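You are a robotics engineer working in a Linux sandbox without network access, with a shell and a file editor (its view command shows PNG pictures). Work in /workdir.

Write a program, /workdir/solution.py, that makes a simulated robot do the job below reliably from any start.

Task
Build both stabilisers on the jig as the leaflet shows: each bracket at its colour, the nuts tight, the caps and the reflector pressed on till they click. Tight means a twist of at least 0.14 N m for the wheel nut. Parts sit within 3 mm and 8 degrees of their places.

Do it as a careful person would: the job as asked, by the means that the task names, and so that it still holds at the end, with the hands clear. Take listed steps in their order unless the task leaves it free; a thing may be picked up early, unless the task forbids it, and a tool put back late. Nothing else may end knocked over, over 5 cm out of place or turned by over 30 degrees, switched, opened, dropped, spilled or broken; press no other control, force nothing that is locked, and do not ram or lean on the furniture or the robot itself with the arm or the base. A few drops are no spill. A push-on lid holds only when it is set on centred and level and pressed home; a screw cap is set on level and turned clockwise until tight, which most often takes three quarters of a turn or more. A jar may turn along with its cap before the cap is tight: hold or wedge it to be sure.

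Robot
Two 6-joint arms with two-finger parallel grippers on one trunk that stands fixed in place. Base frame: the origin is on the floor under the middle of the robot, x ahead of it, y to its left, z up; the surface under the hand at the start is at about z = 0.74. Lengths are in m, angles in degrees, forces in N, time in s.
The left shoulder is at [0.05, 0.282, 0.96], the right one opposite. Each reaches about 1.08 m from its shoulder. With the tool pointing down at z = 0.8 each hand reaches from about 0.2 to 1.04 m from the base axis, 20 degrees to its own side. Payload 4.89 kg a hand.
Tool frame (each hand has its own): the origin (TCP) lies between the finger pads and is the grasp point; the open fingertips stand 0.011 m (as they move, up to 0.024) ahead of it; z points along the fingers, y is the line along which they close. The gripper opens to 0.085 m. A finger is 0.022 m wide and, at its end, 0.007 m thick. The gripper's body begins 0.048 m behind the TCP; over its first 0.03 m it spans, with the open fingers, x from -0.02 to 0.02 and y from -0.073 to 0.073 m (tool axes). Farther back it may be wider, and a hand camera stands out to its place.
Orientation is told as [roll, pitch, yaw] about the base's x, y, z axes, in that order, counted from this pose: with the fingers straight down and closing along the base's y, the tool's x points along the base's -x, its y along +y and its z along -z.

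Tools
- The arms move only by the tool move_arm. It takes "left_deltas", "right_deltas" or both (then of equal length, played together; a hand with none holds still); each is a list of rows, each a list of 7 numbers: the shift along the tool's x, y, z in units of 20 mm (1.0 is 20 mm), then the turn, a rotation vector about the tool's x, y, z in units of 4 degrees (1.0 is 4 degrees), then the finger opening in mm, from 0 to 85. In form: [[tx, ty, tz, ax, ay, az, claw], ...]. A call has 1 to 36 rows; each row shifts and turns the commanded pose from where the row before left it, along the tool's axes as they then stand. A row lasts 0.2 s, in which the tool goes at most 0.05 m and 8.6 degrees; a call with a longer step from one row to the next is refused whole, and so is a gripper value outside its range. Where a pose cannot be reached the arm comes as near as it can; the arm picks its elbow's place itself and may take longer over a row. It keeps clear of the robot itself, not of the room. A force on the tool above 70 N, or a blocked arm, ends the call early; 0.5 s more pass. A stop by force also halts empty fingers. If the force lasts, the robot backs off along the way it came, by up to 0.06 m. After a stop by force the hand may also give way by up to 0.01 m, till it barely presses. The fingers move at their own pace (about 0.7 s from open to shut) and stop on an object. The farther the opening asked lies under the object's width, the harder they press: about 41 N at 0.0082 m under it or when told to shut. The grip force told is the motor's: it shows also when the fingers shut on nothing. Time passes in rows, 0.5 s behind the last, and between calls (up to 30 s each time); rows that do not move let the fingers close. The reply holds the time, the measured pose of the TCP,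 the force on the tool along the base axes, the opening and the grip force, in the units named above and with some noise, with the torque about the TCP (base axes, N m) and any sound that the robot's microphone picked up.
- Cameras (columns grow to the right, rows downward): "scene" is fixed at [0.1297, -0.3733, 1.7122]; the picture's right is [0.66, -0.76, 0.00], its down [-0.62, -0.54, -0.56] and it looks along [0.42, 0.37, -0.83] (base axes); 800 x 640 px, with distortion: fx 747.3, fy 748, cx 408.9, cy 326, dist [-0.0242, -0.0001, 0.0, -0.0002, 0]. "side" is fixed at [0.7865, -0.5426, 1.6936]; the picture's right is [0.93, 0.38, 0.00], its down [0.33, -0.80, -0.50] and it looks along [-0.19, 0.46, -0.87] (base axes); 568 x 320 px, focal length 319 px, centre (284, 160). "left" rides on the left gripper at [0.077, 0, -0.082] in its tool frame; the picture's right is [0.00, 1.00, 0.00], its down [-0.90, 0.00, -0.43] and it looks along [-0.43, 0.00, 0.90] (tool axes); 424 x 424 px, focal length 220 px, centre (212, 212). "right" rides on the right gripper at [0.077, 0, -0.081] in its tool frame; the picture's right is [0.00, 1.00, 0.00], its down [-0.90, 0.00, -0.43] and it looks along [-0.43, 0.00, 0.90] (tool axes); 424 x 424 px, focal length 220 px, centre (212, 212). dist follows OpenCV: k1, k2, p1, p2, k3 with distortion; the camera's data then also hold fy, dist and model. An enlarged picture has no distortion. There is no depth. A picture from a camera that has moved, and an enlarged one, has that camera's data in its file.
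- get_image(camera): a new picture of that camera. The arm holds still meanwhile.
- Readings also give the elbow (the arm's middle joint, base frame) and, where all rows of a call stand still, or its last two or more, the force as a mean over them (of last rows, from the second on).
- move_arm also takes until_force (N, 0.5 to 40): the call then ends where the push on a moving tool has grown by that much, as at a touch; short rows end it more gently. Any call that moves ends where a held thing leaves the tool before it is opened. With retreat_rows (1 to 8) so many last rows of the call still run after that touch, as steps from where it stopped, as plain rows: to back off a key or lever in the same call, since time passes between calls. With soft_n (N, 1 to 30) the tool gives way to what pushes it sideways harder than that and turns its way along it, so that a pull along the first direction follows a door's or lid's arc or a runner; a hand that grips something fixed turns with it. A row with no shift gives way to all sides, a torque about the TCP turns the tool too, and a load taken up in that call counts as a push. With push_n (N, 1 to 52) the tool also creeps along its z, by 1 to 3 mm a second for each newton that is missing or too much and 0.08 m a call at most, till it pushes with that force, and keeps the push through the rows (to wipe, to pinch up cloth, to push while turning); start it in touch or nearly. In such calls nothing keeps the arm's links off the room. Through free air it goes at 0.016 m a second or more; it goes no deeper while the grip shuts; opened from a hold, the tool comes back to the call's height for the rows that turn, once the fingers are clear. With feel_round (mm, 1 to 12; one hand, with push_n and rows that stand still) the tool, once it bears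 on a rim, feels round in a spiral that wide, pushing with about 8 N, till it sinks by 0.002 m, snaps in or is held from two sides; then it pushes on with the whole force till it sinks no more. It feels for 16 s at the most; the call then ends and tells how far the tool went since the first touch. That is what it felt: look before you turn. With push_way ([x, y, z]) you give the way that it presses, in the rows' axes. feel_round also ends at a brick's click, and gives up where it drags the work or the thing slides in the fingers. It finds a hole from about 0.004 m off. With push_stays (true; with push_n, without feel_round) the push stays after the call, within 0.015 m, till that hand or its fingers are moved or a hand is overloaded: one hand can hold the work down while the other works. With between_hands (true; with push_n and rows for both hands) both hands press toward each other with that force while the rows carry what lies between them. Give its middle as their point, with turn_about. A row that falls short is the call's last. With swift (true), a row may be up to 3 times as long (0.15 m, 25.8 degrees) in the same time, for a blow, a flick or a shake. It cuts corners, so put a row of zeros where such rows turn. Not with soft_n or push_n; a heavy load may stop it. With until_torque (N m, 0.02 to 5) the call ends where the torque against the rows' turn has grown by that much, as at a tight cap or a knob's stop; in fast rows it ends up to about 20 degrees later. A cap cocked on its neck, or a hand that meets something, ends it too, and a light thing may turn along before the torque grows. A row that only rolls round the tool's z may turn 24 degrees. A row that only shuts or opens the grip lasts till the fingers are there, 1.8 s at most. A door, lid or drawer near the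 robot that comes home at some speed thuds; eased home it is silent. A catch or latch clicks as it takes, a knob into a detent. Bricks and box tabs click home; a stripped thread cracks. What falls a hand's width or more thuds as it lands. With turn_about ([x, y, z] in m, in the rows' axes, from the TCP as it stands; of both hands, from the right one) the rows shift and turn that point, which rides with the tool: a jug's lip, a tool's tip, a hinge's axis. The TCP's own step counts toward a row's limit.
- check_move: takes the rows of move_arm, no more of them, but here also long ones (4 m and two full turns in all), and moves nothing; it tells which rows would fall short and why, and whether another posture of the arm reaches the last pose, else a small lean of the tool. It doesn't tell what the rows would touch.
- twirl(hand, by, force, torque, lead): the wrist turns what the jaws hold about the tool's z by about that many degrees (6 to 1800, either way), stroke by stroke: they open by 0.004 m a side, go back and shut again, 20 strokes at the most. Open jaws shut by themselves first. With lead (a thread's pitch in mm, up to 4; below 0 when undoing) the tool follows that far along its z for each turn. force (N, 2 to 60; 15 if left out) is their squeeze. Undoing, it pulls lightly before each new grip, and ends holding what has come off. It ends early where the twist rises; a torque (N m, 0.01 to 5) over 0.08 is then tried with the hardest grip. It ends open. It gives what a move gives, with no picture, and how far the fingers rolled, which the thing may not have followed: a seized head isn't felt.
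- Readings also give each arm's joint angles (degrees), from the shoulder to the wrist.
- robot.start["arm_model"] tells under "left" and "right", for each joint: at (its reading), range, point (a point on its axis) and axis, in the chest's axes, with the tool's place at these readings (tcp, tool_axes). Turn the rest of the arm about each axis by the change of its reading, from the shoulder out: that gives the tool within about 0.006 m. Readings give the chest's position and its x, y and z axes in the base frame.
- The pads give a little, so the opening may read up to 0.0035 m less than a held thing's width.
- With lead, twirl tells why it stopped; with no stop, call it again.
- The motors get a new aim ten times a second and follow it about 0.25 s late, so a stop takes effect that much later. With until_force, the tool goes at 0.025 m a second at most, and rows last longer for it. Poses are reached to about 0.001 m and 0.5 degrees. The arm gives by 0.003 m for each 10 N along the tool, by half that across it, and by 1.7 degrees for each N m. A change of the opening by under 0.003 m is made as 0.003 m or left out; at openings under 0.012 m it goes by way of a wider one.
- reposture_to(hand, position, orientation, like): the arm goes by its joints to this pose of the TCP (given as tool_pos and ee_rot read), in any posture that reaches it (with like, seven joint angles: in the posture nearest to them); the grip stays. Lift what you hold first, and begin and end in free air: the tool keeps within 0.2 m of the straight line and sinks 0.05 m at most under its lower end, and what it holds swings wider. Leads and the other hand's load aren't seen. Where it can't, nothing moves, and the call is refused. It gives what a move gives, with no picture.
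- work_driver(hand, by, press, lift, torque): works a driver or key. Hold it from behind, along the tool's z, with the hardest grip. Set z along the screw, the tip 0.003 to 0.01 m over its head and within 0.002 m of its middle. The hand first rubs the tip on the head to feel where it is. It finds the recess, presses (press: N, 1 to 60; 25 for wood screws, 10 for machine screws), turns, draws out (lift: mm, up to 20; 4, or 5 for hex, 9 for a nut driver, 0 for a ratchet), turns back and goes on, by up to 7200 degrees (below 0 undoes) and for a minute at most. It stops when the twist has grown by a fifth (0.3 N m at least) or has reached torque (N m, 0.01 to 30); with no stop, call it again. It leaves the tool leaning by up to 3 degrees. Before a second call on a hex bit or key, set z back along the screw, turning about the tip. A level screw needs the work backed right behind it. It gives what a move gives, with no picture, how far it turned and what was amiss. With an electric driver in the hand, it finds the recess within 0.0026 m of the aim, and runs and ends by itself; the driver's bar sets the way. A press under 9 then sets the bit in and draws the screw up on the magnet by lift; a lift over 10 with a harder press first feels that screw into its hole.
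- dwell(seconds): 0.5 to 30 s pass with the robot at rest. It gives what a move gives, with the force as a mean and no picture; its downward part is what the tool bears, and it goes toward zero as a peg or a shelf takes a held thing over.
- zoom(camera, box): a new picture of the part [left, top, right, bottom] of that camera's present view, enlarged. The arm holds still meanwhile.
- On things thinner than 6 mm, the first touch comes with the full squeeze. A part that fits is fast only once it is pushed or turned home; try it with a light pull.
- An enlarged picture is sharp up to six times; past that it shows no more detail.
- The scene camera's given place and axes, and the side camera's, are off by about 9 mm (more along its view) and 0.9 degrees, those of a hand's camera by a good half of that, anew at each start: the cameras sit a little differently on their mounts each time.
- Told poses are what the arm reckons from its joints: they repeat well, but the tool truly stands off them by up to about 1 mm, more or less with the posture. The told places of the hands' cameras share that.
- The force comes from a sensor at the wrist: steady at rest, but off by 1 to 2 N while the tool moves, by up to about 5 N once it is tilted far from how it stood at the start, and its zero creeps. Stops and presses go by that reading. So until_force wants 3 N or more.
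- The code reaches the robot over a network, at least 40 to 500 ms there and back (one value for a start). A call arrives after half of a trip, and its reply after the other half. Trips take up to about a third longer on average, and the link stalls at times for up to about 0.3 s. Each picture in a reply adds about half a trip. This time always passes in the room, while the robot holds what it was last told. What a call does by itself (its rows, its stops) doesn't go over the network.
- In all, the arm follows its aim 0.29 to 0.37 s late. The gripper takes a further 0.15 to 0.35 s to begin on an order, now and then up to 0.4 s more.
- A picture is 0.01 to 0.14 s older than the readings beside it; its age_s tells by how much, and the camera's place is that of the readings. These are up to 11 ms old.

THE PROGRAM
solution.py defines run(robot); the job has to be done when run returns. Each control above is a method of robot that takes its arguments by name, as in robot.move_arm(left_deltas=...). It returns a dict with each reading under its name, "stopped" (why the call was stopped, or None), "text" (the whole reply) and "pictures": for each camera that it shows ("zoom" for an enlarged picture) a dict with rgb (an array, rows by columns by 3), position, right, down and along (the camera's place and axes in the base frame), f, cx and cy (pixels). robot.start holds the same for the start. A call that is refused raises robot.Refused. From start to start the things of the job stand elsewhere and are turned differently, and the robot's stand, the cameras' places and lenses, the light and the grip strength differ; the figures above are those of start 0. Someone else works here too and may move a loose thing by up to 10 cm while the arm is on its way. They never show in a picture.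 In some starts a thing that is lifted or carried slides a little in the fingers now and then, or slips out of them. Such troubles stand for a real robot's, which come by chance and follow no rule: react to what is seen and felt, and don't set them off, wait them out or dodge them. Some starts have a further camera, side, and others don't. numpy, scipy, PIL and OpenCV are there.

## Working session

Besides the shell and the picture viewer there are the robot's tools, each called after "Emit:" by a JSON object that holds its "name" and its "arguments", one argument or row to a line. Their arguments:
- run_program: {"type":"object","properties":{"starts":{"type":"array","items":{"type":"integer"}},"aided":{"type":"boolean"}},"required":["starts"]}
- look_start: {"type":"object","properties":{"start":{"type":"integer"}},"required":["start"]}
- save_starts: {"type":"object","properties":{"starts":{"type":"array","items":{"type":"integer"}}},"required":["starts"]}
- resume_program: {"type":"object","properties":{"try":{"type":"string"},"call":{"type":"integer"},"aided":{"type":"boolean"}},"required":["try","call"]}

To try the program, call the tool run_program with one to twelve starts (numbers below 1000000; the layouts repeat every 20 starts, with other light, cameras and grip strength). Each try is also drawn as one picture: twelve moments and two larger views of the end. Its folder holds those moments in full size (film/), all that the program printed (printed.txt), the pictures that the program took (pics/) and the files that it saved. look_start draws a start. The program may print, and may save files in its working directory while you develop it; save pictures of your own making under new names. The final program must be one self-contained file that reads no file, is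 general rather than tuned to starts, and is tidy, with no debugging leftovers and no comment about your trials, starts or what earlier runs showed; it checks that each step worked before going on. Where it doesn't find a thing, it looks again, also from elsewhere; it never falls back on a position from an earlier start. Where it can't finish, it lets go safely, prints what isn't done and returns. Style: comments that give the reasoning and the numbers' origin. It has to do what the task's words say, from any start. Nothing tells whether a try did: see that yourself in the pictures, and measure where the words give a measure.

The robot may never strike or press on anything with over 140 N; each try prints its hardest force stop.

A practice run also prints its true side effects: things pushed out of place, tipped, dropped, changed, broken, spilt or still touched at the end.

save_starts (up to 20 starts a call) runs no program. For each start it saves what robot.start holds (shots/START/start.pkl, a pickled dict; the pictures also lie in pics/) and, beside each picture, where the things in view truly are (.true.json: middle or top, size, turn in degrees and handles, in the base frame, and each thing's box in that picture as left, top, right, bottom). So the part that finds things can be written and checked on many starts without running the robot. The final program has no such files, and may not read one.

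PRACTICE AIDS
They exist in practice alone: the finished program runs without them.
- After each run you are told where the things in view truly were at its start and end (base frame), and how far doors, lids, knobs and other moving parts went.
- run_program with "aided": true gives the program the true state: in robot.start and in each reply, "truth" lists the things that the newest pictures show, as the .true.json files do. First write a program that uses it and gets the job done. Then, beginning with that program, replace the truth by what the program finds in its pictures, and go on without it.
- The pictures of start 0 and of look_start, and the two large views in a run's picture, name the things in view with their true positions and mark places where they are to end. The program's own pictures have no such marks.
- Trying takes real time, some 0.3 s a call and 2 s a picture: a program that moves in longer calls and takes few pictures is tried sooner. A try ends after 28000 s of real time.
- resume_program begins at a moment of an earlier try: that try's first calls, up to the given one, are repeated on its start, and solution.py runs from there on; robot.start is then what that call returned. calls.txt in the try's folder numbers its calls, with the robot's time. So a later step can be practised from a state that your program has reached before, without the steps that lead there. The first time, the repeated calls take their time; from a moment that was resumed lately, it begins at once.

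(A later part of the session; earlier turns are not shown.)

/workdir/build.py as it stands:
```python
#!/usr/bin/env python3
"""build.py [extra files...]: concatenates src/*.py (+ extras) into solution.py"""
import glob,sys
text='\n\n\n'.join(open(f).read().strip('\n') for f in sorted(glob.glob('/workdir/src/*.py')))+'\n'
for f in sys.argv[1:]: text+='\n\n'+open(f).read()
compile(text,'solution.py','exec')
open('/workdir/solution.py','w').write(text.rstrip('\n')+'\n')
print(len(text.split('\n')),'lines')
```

```bash
cd /workdir && cat exp/ends.py exp/last.py && python3 exp/ends.py 049 && ls tmp/v.png && python3 build.py >/dev/null; wc -l solution.py; ls -d */049* 2>/dev/null | head -20
```

```text
"""ends.py RUN: the last frames of a batch, cropped around the pink caps -> tmp/v.png; prints the last checks"""
import sys,glob,cv2,numpy as np,re
ims=[]
for f in sorted(glob.glob('/workdir/runs/%s_start*'%sys.argv[1])):
    im=cv2.imread(sorted(glob.glob(f+'/film/11_*'))[-1]); b,g,r=im.astype(int).transpose(2,0,1)
    m=np.uint8((r>g+70)&(b>g+25)); m=cv2.morphologyEx(m,cv2.MORPH_OPEN,np.ones((5,5))); ys,xs=np.nonzero(m)
    x,y=(int(np.mean(xs)),int(np.mean(ys))) if len(xs) else (400,320)
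    im=cv2.copyMakeBorder(im,150,150,150,150,0)[y+150-65:y+150+115,x+150-85:x+150+125]
    im=cv2.resize(im,None,fx=1.4,fy=1.4,interpolation=cv2.INTER_CUBIC); cv2.putText(im,f.split('start')[-1],(3,18),0,.6,(0,255,255),2); ims.append(im)
ims+=[0*ims[0]]*(-len(ims)%5)
cv2.imwrite('/workdir/tmp/v.png',np.vstack([np.hstack(ims[i:i+5]) for i in range(0,len(ims),5)]))
"""last.py RUN starts...: the checking close-ups of the last steps (pairs that follow a long gap in the picture numbers)"""
import sys,glob,cv2,numpy as np
rows=[]
for s in sys.argv[2:]:
    p=sorted(glob.glob(f'/workdir/runs/{sys.argv[1]}_start{s}/pics/*zoom.png'),key=lambda f:int(f.split('/')[-1].split('_')[0]))
    n=[int(f.split('/')[-1].split('_')[0]) for f in p]
    idx=[i for i in range(1,len(p)) if n[i]-n[i-1]>=11][-6:]
    ims=[]
    for i in idx:
        im=cv2.imread(p[i]); k=230/max(im.shape[:2]); im=cv2.resize(im,None,fx=k,fy=k,interpolation=cv2.INTER_AREA)
        t=np.zeros((232,232,3),np.uint8); t[:im.shape[0],:im.shape[1]]=im; cv2.putText(t,f'{s}:{n[i]}',(3,16),0,.5,(0,255,255),2); ims.append(t)
    rows.append(np.hstack(ims+[0*ims[0]]*(6-len(ims))))
cv2.imwrite('/workdir/tmp/v.png',np.vstack(rows))
tmp/v.png
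2204 solution.py
runs/049_start60
runs/049_start61
runs/049_start62
runs/049_start63
runs/049_start66
runs/049_start67
runs/049_start68
runs/049_start73
runs/049_start76
runs/049_start85
```

View /workdir/tmp/v.png

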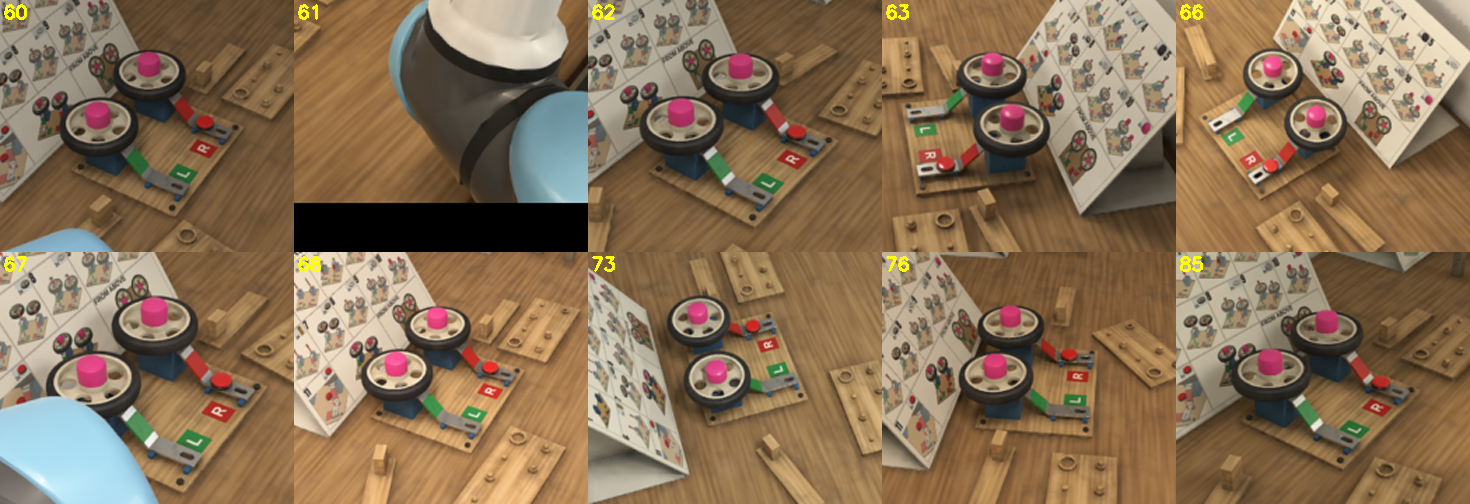

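```bash
cd /workdir && python3 exp/last.py 049 61 85 && cat runs/049_start85/printed.txt; echo ----; cat runs/049_start61/printed.txt; echo ---; ls runs/049_start85; grep -n -i "twirl\|torque" runs/049_start85/calls.txt | cut -c1-260 | head -40
```

```text
Setback: the nut didn't come tight.
Both stabilisers are built.
----
Setback: the cap has slid in the fingers.
Both stabilisers are built.
---
calls.txt
film
film.png
pics
printed.txt
solution.py
542:542 987.9 s twirl
543:543 1028.6 s twirl
544:544 1069.8 s twirl
546:546 1112.8 s twirl
547:547 1125.8 s twirl
577:577 1213.1 s twirl
579:579 1255.6 s twirl
581:581 1297.8 s twirl
583:583 1357.5 s twirl
602:602 1397.5 s twirl
```

View /workdir/tmp/v.png

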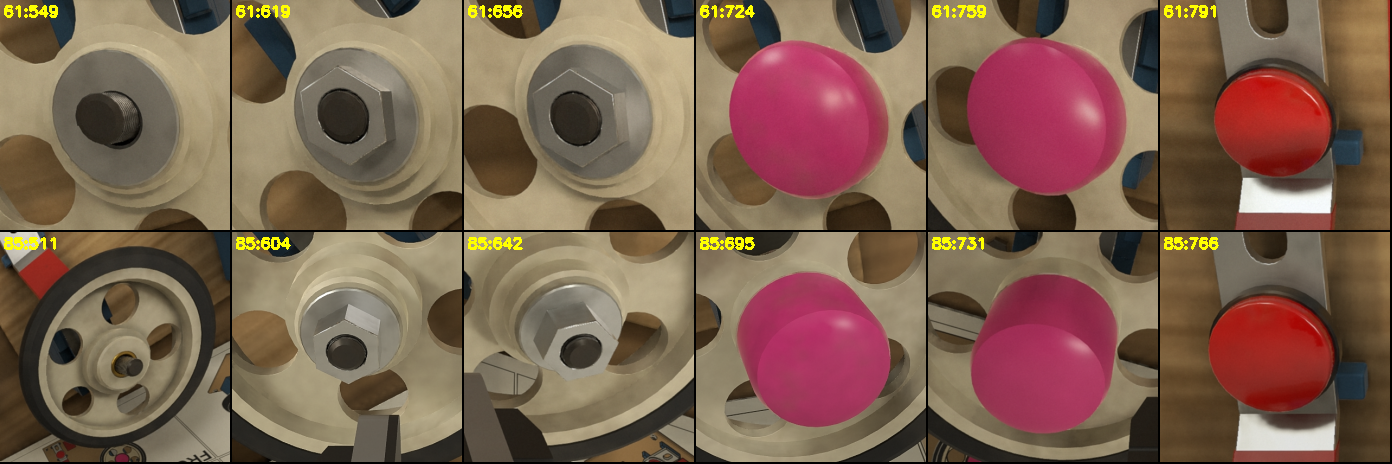

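```bash
cd /workdir && sed -n 530,650p runs/049_start85/calls.txt | awk '{printf "%s | ", $0} END {print ""}'; grep -n "didn't come tight" solution.py; cmp solution.py runs/049_start85/solution.py && echo same
```

```text
530 929.3 s zoom | 531 931.1 s move_arm | 532 931.4 s zoom | 533 934.1 s move_arm | 534 935.8 s move_arm | 535 938.4 s move_arm | 536 938.8 s zoom | 537 942.3 s move_arm | 538 942.6 s zoom | 539 944.0 s move_arm | 540 945.1 s move_arm | 541 947.6 s move_arm | 542 987.9 s twirl | 543 1028.6 s twirl | 544 1069.8 s twirl | 545 1071.3 s move_arm | 546 1112.8 s twirl | 547 1125.8 s twirl | 548 1127.4 s move_arm | 549 1129.2 s move_arm | 550 1130.7 s move_arm | 551 1131.0 s zoom | 552 1132.6 s move_arm | 553 1132.8 s zoom | 554 1138.5 s move_arm | 555 1143.7 s move_arm | 556 1143.9 s zoom | 557 1146.3 s move_arm | 558 1146.5 s zoom | 559 1149.5 s move_arm | 560 1149.8 s zoom | 561 1151.5 s move_arm | 562 1151.7 s zoom | 563 1153.8 s move_arm | 564 1154.1 s zoom | 565 1156.7 s move_arm | 566 1158.4 s move_arm | 567 1161.1 s move_arm | 568 1161.3 s zoom | 569 1163.7 s move_arm | 570 1163.9 s zoom | 571 1165.6 s move_arm | 572 1166.7 s move_arm | 573 1167.8 s move_arm | 574 1168.8 s move_arm | 575 1169.9 s move_arm | 576 1172.4 s move_arm | 577 1213.1 s twirl | 578 1214.7 s move_arm | 579 1255.6 s twirl | 580 1257.2 s move_arm | 581 1297.8 s twirl | 582 1299.5 s move_arm | 583 1357.5 s twirl | 584 1359.3 s move_arm | 585 1361.0 s move_arm | 586 1362.4 s move_arm | 587 1362.6 s zoom | 588 1365.0 s move_arm | 589 1365.3 s zoom | 590 1368.9 s move_arm | 591 1369.1 s zoom | 592 1371.5 s move_arm | 593 1371.8 s zoom | 594 1373.4 s move_arm | 595 1373.6 s zoom | 596 1378.1 s move_arm | 597 1378.4 s zoom | 598 1380.4 s move_arm | 599 1380.6 s zoom | 600 1383.2 s move_arm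 | 601 1384.9 s move_arm | 602 1397.5 s twirl | 603 1399.2 s move_arm | 604 1400.9 s move_arm | 605 1402.4 s move_arm | 606 1402.6 s zoom | 607 1404.0 s move_arm | 608 1404.3 s zoom | 609 1410.8 s move_arm | 610 1416.6 s move_arm | 611 1416.8 s zoom | 612 1418.6 s move_arm | 613 1418.9 s zoom | 614 1423.6 s move_arm | 615 1423.9 s zoom | 616 1426.5 s move_arm | 617 1426.8 s zoom | 618 1430.9 s move_arm | 619 1431.2 s zoom | 620 1434.4 s move_arm | 621 1436.5 s move_arm | 622 1439.2 s move_arm | 623 1439.5 s zoom | 624 1444.6 s move_arm | 625 1444.9 s zoom | 626 1446.3 s move_arm | 627 1448.4 s move_arm | 628 1452.0 s move_arm | 629 1453.5 s move_arm | 630 1455.6 s move_arm | 631 1456.7 s move_arm | 632 1458.3 s move_arm | 633 1459.6 s move_arm | 634 1462.5 s move_arm | 635 1465.0 s move_arm | 636 1466.5 s move_arm | 637 1468.1 s move_arm | 638 1468.4 s zoom | 639 1470.2 s move_arm | 640 1470.5 s zoom | 641 1476.1 s move_arm | 642 1481.5 s move_arm | 643 1481.7 s zoom | 644 1484.1 s move_arm | 645 1484.3 s zoom | 646 1488.4 s move_arm | 647 1488.6 s zoom | 648 1490.4 s move_arm | 649 1490.6 s zoom | 650 1492.8 s move_arm | 
2122:            raise Trouble("the nut didn't come tight")
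same
```

```bash
cd /workdir && n=$(grep -n "didn't come tight" solution.py | head -1 | cut -d: -f1); sed -n "$((n-75)),$((n+40))p" solution.py; cat exp/strip.py
```

```text
            # Either a neighbour crowds the fingers, or the part has to be stood up or brought within reach.
            crowded = self.plan_mount(step, part, arms, ignoring=self.bench.loose)
            rest = [other for other in self.bench.loose if other is not part]
            blocker = min(rest, key=lambda other: other.distance(np.vstack([part.outline(), seat])).min()) if crowded else part
        if blocker:
            return self.put_aside(blocker)
        arm = plan.arm
        self.call_on(arm)
        seated = self.tool_at_seat(step, arm, inv(plan.hold.T) @ plan.part.T, plan.hold.width, part)
        self.measure_seat(arm, step, heading(seated[:3, 1]) - 90)
        self.take(part, plan, functools.partial(self.plan_mount, step))
        if not threaded:
            self.lift(arm)
            self.put_on(arm, step)
        if step.kind == "nut":
            self.screw_on(arm, step)
        seat = self.seat(step)
        part = self.let_go(arm, self.bench.built[step.side])
        part.T = pose(seat[:3, 3], aligning(part.axis, Z) @ part.T[:3, :3])
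        self.finish(arm, step, part)

    def tool_at_seat(self, step, arm, in_hand, width, *but):
        placed = plan_place(arm, step.kind, in_hand, width, self.seat(step), rise_for(step), self.bench.bodies(*but), drop_for(step))
        if not placed or step.kind == "nut" and not centred_nut(in_hand, 2.5):
            raise Trouble(f"the {step.kind} sits too askew in the fingers")
        return placed[1]

    def lower(self, arm, step, seated):
        """Lower the held part by feel from just over its seat's mouth.  Returns how far over the seat it stopped."""
        mouth = mouth_for(step)
        if not arm.move(shifted(seated, (mouth + 3) * Z), 3, until_force=5):
            arm.settle(shifted(seated, (mouth + 3) * Z))
            arm.feel([(-7 * Z, 1.2), (-max(mouth - 7, 0) * Z, 4), (-5.5 * Z, 1)])
        return arm.T[2, 3] - seated[2, 3]

    def put_on(self, arm, step):
        """Bring the held part over its seat and set it on, trying a little to each side if it catches."""
        def aim():
            # One picture fixes a wide part, but leaves the depth of a slim one open once it has slid.
            if arm.part.shape.radius < 50 and step.kind != "washer" and change(arm.part.at(arm.gripped), arm.part.at(arm.in_hand)) > 3.5:
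                raise Trouble(f"the {step.kind} has slid in the fingers")
            return self.tool_at_seat(step, arm, arm.in_hand, arm.width)

        for _ in range(2):
            for _ in range(3):
                self.travel(arm, arm.drawn_in(shifted(aim(), (rise_for(step) + 7) * Z)))
                if self.measure_in_hand(arm) < 1.5:
                    break
            seated = aim()
            arm.move(shifted(seated, rise_for(step) * Z), 4)
            arm.heard = ""
            for x, y, turn in (peck for peck in PECKS if step.kind == "bolt" or not peck[2]):
                tried = turned(seated, rot(Z, turn), self.seat(step)[:3, 3])
                short = self.lower(arm, step, shifted(tried, rot(Z, heading(seated[:3, 1]) - 90) @ (x, y, 0)))
                if short < slack_for(step):
                    return
                if abs(short - mouth_for(step)) > 4:  # it caught elsewhere
                    break
                arm.feel([((mouth_for(step) + 3.5 - short) * Z, 2)], force=15)
            arm.feel([((seated[2, 3] + rise_for(step) + 5 - arm.T[2, 3]) * Z, 5)], force=15)
        raise Trouble(f"the {step.kind} won't go on")

    def screw_on(self, arm, step):
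        """Run the nut down the M10 thread, some six turns of 1.5 mm.  A stretched arm drifts as it twirls,
        so after every turn and a half the open fingers are brought back around the nut."""
        start, travel = arm.T, arm.load(arm.T)[0].T[2, 3] - self.seat(step)[2, 3]
        for turns in np.arange(1.5, 15, 1.5):
            arm.twirl(by=540, force=15, lead=1.5, torque=TIGHT)
            if arm.reply["stopped"]:
                break
            around = pose(start[:3, 3] - min(1.5 * turns, travel) * Z, aligning(arm.T[:3, 2], start[:3, 2]) @ arm.T[:3, :3])
            if np.linalg.norm(around[:3, 3] - arm.T[:3, 3]) > 1.5:
                arm.move(around, 1.5, until_force=6)
        if "twist" not in (arm.reply["stopped"] or ""):
            self.let_go(arm, self.bench.lost)
            raise Trouble("the nut didn't come tight")

    def press_home(self, arm, part):
        """Press with the shut fingertips till it clicks.  Fingers that still gripped it might pull it off again."""
        top = apply(part.T, part.shape.skin[:, 2].max() * Z)
        yaws = [heading(arm.T[:3, 1]) - 90 + turn for turn in (0, 30, -30, 60, -60, 90, -90)]
        poses = [tool_pose(top + fingertip(0) * Z, yaw, rot(way(arm.bearing(top) + 90), -lean) @ -Z) for lean in (0, 6, 12) for yaw in yaws]
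        for T in poses:
            if arm.reaches(T) and crowding(hand_points(arm, T, 0), Z, self.bench.bodies(part)) is not None:
                self.travel(arm, arm.drawn_in(shifted(T, 30 * Z)))
                arm.grip(0)
                arm.move(shifted(T, 12 * Z), 10)
                if arm.feel([(-7 * Z, 3), (-9 * Z, 1.2)]):
                    for force in (20, 32, 42, 51):  # push fits take up to 45 N
                        if not arm.clicked():
                            arm.press([arm.aim] * 8, force)
                arm.move(shifted(T, 20 * Z), 8)
                break
        if not arm.clicked():
            raise self.bench.lose(part, "didn't click")

    def finish(self, arm, step, part):
        if step.kind in ("cap", "reflector"):
            self.press_home(arm, part)
        views = self.look_at(arm, part, yaw=heading(arm.T[:3, 1]) - 90)
        if not (self.measure(part, views, (1.5, 1.5, 2, 2, 2, 3)) and self.sits(part, step)):
            raise self.bench.lose(part, "isn't on its seat")

    def found_at_seat(self, step):
        """Look for a part that was lost near its seat there, where colours don't tell it from what is under it."""
        part, seat, arm = self.bench.lost[-1], self.seat(step), self.arms[step.side]
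        if part.kind != step.kind or apart(part.T[:3, 3], seat[:3, 3]) > 40:
            return False
        guesses = [part.at(shifted(seat, height * Z)) for height in (5, 0, 10)] + [part.at(part.T)]
        self.call_on(arm)
        views = self.look_at(arm, guesses[0])
        best = max(guesses, key=lambda guess: self.measure(guess, views, (1.5, 1.5, 3, 3, 3, 3)) * guess.score)
        if best.score > 0.55:
            self.bench.lost.pop()
            self.bench.loose.append(best)
        return best.score > 0.55
"""strip.py FOLDER from to [size]: the program's pictures in a range of numbers -> tmp/v.png"""
import glob,cv2,numpy as np,sys
p=sorted(glob.glob(f'/workdir/runs/{sys.argv[1]}/pics/*.png'),key=lambda f:int(f.split('/')[-1].split('_')[0]))
n=[int(f.split('/')[-1].split('_')[0]) for f in p]; S=int(sys.argv[4]) if len(sys.argv)>4 else 140; W=1400//S
ims=[]
for i in [i for i in range(len(p)) if int(sys.argv[2])<=n[i]<=int(sys.argv[3])][:W*(1120//S)]:
    im=cv2.imread(p[i]); k=(S-2)/max(im.shape[:2]); im=cv2.resize(im,None,fx=k,fy=k,interpolation=cv2.INTER_AREA)
    t=np.zeros((S,S,3),np.uint8); t[:im.shape[0],:im.shape[1]]=im; cv2.putText(t,f'{n[i]}',(3,16),0,.5,(0,255,255),2); ims.append(t)
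ims+=[0*ims[0]]*(-len(ims)%W)
cv2.imwrite('/workdir/tmp/v.png',np.vstack([np.hstack(ims[i:i+W]) for i in range(0,len(ims),W)]))
```

```bash
cd /workdir && cp solution.py tmp/solution_final.py && cat > solution.py <<'EOF'
def run(robot):
    print("stopped:", robot.start.get("stopped"))
    print(robot.start.get("text", "")[:1500])
EOF
echo ok
```

```text
ok
```

Emit:
{"name": "resume_program", "arguments": {
  "try": "049_start85",
  "call": 583
}}

```text
start 85: the program ran to its end; ended at 1358 s after 0 calls; force stops 0; side effects: none; picture: runs/050_start85/film.png
truly, at the start (base frame, m): wheel bolt middle [0.674, 0.132, 0.785], turned -81.0 degrees; green-banded bracket middle [0.829, 0.32, 0.77], turned -165.0 degrees; thick spacer middle [0.859, 0.195, 0.746], turned -94.0 degrees; wheel washer middle [0.659, 0.231, 0.759], turned -81.0 degrees; brass bush middle [0.891, 0.084, 0.763], turned 38.0 degrees; stabiliser wheel middle [1.035, 0.407, 0.755], turned 131.0 degrees; wheel washer middle [0.622, 0.124, 0.759], turned -81.0 degrees; wheel bolt middle [0.779, -0.168, 0.785], turned -92.0 degrees; red-banded bracket middle [0.856, -0.232, 0.77], turned -3.0 degrees; thick spacer middle [0.851, -0.41, 0.746], turned 123.0 degrees; wheel washer middle [0.775, -0.268, 0.759], turned -92.0 degrees; brass bush middle [0.771, -0.407, 0.755], turned 81.0 degrees; stabiliser wheel middle [1.027, -0.298, 0.755], turned 63.0 degrees; wheel washer middle [0.727, -0.167, 0.759], turned -92.0 degrees; wheel nut middle [0.615, 0.174, 0.763], turned -81.0 degrees; hub cap middle [0.606, 0.308, 0.761], turned -160.0 degrees
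truly, at the end (base frame, m): wheel bolt middle [0.896, 0.115, 0.824], turned -95.0 degrees; green-banded bracket middle [0.824, 0.114, 0.778], turned -89.0 degrees; thick spacer middle [0.896, 0.115, 0.806], turned -101.0 degrees; wheel washer middle [0.896, 0.115, 0.813], turned -90.0 degrees; brass bush middle [0.895, 0.115, 0.829], turned 115.0 degrees; stabiliser wheel middle [0.895, 0.115, 0.829], turned 115.0 degrees; wheel washer middle [0.895, 0.115, 0.846], turned -79.0 degrees; wheel bolt middle [0.894, -0.035, 0.824], turned -95.0 degrees; red-banded bracket middle [0.824, -0.035, 0.778], turned -90.0 degrees; thick spacer middle [0.894, -0.035, 0.806], turned 162.0 degrees; wheel washer middle [0.894, -0.035, 0.813], turned -77.0 degrees; brass bush middle [0.894, -0.035, 0.829], turned 102.0 degrees; stabiliser wheel middle [0.893, -0.035, 0.829], turned 73.0 degrees; wheel washer middle [0.894, -0.035, 0.846], turned -104.0 degrees; wheel nut middle [0.896, 0.115, 0.852], turned -125.0 degrees; hub cap middle [0.606, 0.309, 0.761], turned -159.0 degrees
stopped: it turns too hard, or the strokes slip, at about 0.27 N m
clock: 1357.5
left_tool_pos: [0.3589, 0.7491, 1.0489]
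left_ee_rot: [-0.2, 0.0, 0.0]
left_wrist_force: [0.7, -0.3, 0.6]
left_mean force: [0.59, -0.28, 0.3]
left_moment: [0.04, 0.1, 0.03]
left_grip_width: 0.0232
left_finger_force: 0.1
left_joint angles: [-65.4, -7.7, 0.0, 111.0, 103.1, 89.9, -65.4]
left_elbow: [0.043, 0.3651, 1.3809]
right_tool_pos: [0.8904, -0.0351, 0.8748]
right_ee_rot: [-0.9, -4.3, 28.6]
right_wrist_force: [1.1, -0.7, -1.0]
right_mean force: [1.15, -0.78, -1.27]
right_moment: [0.06, 0.15, 0.01]
right_grip_width: 0.0265
right_finger_force: 0.0
right_joint angles: [16.4, 68.4, 0.0, 22.7, 95.5, 90.0, -12.2]
right_elbow: [0.437, -0.301, 1.116]
chest position: [-0.0001, -0.0001, 0.96]
chest axes: [[1.0, 0.0, 0.0], [0.0, 1.0, 0.0], [0.0, 0.0, 1.0]]
fingers rolled: 510.0
strokes: 7
stopped: it turns too hard, or the strokes slip, at about 0.27 N m
```

Emit:
{"name": "resume_program", "arguments": {
  "try": "049_start85",
  "call": 602
}}

```text
start 85: the program ran to its end; ended at 1398 s after 0 calls; force stops 0; side effects: none; picture: runs/051_start85/film.png
truly, at the start (base frame, m): wheel bolt middle [0.674, 0.132, 0.785], turned -81.0 degrees; green-banded bracket middle [0.829, 0.32, 0.77], turned -165.0 degrees; thick spacer middle [0.859, 0.195, 0.746], turned -94.0 degrees; wheel washer middle [0.659, 0.231, 0.759], turned -81.0 degrees; brass bush middle [0.891, 0.084, 0.763], turned 38.0 degrees; stabiliser wheel middle [1.035, 0.407, 0.755], turned 131.0 degrees; wheel washer middle [0.622, 0.124, 0.759], turned -81.0 degrees; wheel bolt middle [0.779, -0.168, 0.785], turned -92.0 degrees; red-banded bracket middle [0.856, -0.232, 0.77], turned -3.0 degrees; thick spacer middle [0.851, -0.41, 0.746], turned 123.0 degrees; wheel washer middle [0.775, -0.268, 0.759], turned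 -92.0 degrees; brass bush middle [0.771, -0.407, 0.755], turned 81.0 degrees; stabiliser wheel middle [1.027, -0.298, 0.755], turned 63.0 degrees; wheel washer middle [0.727, -0.167, 0.759], turned -92.0 degrees; wheel nut middle [0.615, 0.174, 0.763], turned -81.0 degrees; hub cap middle [0.606, 0.308, 0.761], turned -160.0 degrees
truly, at the end (base frame, m): wheel bolt middle [0.896, 0.115, 0.824], turned -95.0 degrees; green-banded bracket middle [0.824, 0.114, 0.778], turned -89.0 degrees; stabiliser wheel middle [0.895, 0.115, 0.829], turned 115.0 degrees; wheel washer middle [0.895, 0.115, 0.846], turned -79.0 degrees; wheel bolt middle [0.895, -0.035, 0.824], turned -94.0 degrees; red-banded bracket middle [0.824, -0.036, 0.778], turned -88.0 degrees; stabiliser wheel middle [0.894, -0.035, 0.829], turned 75.0 degrees; wheel washer middle [0.894, -0.035, 0.846], turned -102.0 degrees; wheel nut middle [0.896, 0.115, 0.852], turned -125.0 degrees; hub cap middle [0.606, 0.309, 0.761], turned -159.0 degrees; wheel nut middle [0.895, -0.035, 0.852], turned -94.0 degrees; hub cap middle [0.563, -0.124, 0.754], turned 12.0 degrees; round reflector middle [0.545, -0.249, 0.749], turned -100.0 degrees; leaflet middle [1.062, 0.04, 0.873], turned -94.0 degrees; bracket rest middle [0.855, -0.243, 0.764], turned -93.0 degrees; stabiliser parts board middle [0.75, -0.242, 0.752], turned -92.0 degrees
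stopped: the twist at the wrist rose to the torque asked for
clock: 1397.5
left_tool_pos: [0.3588, 0.749, 1.049]
left_ee_rot: [-0.2, 0.0, 0.0]
left_wrist_force: [1.1, -0.1, 0.7]
left_mean force: [1.02, -0.26, 0.38]
left_moment: [0.02, 0.13, 0.01]
left_grip_width: 0.0232
left_finger_force: 0.1
left_joint angles: [-65.4, -7.7, 0.0, 111.0, 103.1, 89.9, -65.4]
left_elbow: [0.042, 0.3651, 1.3809]
right_tool_pos: [0.893, -0.0334, 0.8735]
right_ee_rot: [0.3, -3.5, -4.5]
right_wrist_force: [1.1, -0.5, -1.2]
right_mean force: [1.37, -0.46, -1.0]
right_moment: [0.05, 0.14, -0.01]
right_grip_width: 0.026
right_finger_force: 0.0
right_joint angles: [16.8, 71.6, 0.0, 16.2, 91.1, 90.9, 21.2]
right_elbow: [0.444, -0.297, 1.094]
chest position: [-0.0001, -0.0001, 0.96]
chest axes: [[1.0, 0.0, 0.0], [0.0, 1.0, 0.0], [0.0, 0.0, 1.0]]
fingers rolled: 1.0
strokes: 2
stopped: the twist at the wrist rose to the torque asked for
```

```bash
cd /workdir && cp tmp/solution_final.py solution.py && cmp solution.py runs/049_start85/solution.py && echo "restored"; for d in $(ls -d runs/05* 2>/dev/null); do echo "== $d"; cat $d/printed.txt; done
```

```text
restored
== runs/050_start85
stopped: it turns too hard, or the strokes slip, at about 0.27 N m
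clock: 1357.5
left_tool_pos: [0.3589, 0.7491, 1.0489]
left_ee_rot: [-0.2, 0.0, 0.0]
left_wrist_force: [0.7, -0.3, 0.6]
left_mean force: [0.59, -0.28, 0.3]
left_moment: [0.04, 0.1, 0.03]
left_grip_width: 0.0232
left_finger_force: 0.1
left_joint angles: [-65.4, -7.7, 0.0, 111.0, 103.1, 89.9, -65.4]
left_elbow: [0.043, 0.3651, 1.3809]
right_tool_pos: [0.8904, -0.0351, 0.8748]
right_ee_rot: [-0.9, -4.3, 28.6]
right_wrist_force: [1.1, -0.7, -1.0]
right_mean force: [1.15, -0.78, -1.27]
right_moment: [0.06, 0.15, 0.01]
right_grip_width: 0.0265
right_finger_force: 0.0
right_joint angles: [16.4, 68.4, 0.0, 22.7, 95.5, 90.0, -12.2]
right_elbow: [0.437, -0.301, 1.116]
chest position: [-0.0001, -0.0001, 0.96]
chest axes: [[1.0, 0.0, 0.0], [0.0, 1.0, 0.0], [0.0, 0.0, 1.0]]
fingers rolled: 510.0
strokes: 7
stopped: it turns too hard, or the strokes slip, at about 0.27 N m
== runs/051_start85
stopped: the twist at the wrist rose to the torque asked for
clock: 1397.5
left_tool_pos: [0.3588, 0.749, 1.049]
left_ee_rot: [-0.2, 0.0, 0.0]
left_wrist_force: [1.1, -0.1, 0.7]
left_mean force: [1.02, -0.26, 0.38]
left_moment: [0.02, 0.13, 0.01]
left_grip_width: 0.0232
left_finger_force: 0.1
left_joint angles: [-65.4, -7.7, 0.0, 111.0, 103.1, 89.9, -65.4]
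left_elbow: [0.042, 0.3651, 1.3809]
right_tool_pos: [0.893, -0.0334, 0.8735]
right_ee_rot: [0.3, -3.5, -4.5]
right_wrist_force: [1.1, -0.5, -1.2]
right_mean force: [1.37, -0.46, -1.0]
right_moment: [0.05, 0.14, -0.01]
right_grip_width: 0.026
right_finger_force: 0.0
right_joint angles: [16.8, 71.6, 0.0, 16.2, 91.1, 90.9, 21.2]
right_elbow: [0.444, -0.297, 1.094]
chest position: [-0.0001, -0.0001, 0.96]
chest axes: [[1.0, 0.0, 0.0], [0.0, 1.0, 0.0], [0.0, 0.0, 1.0]]
fingers rolled: 1.0
strokes: 2
stopped: the twist at the wrist rose to the torque asked for
```

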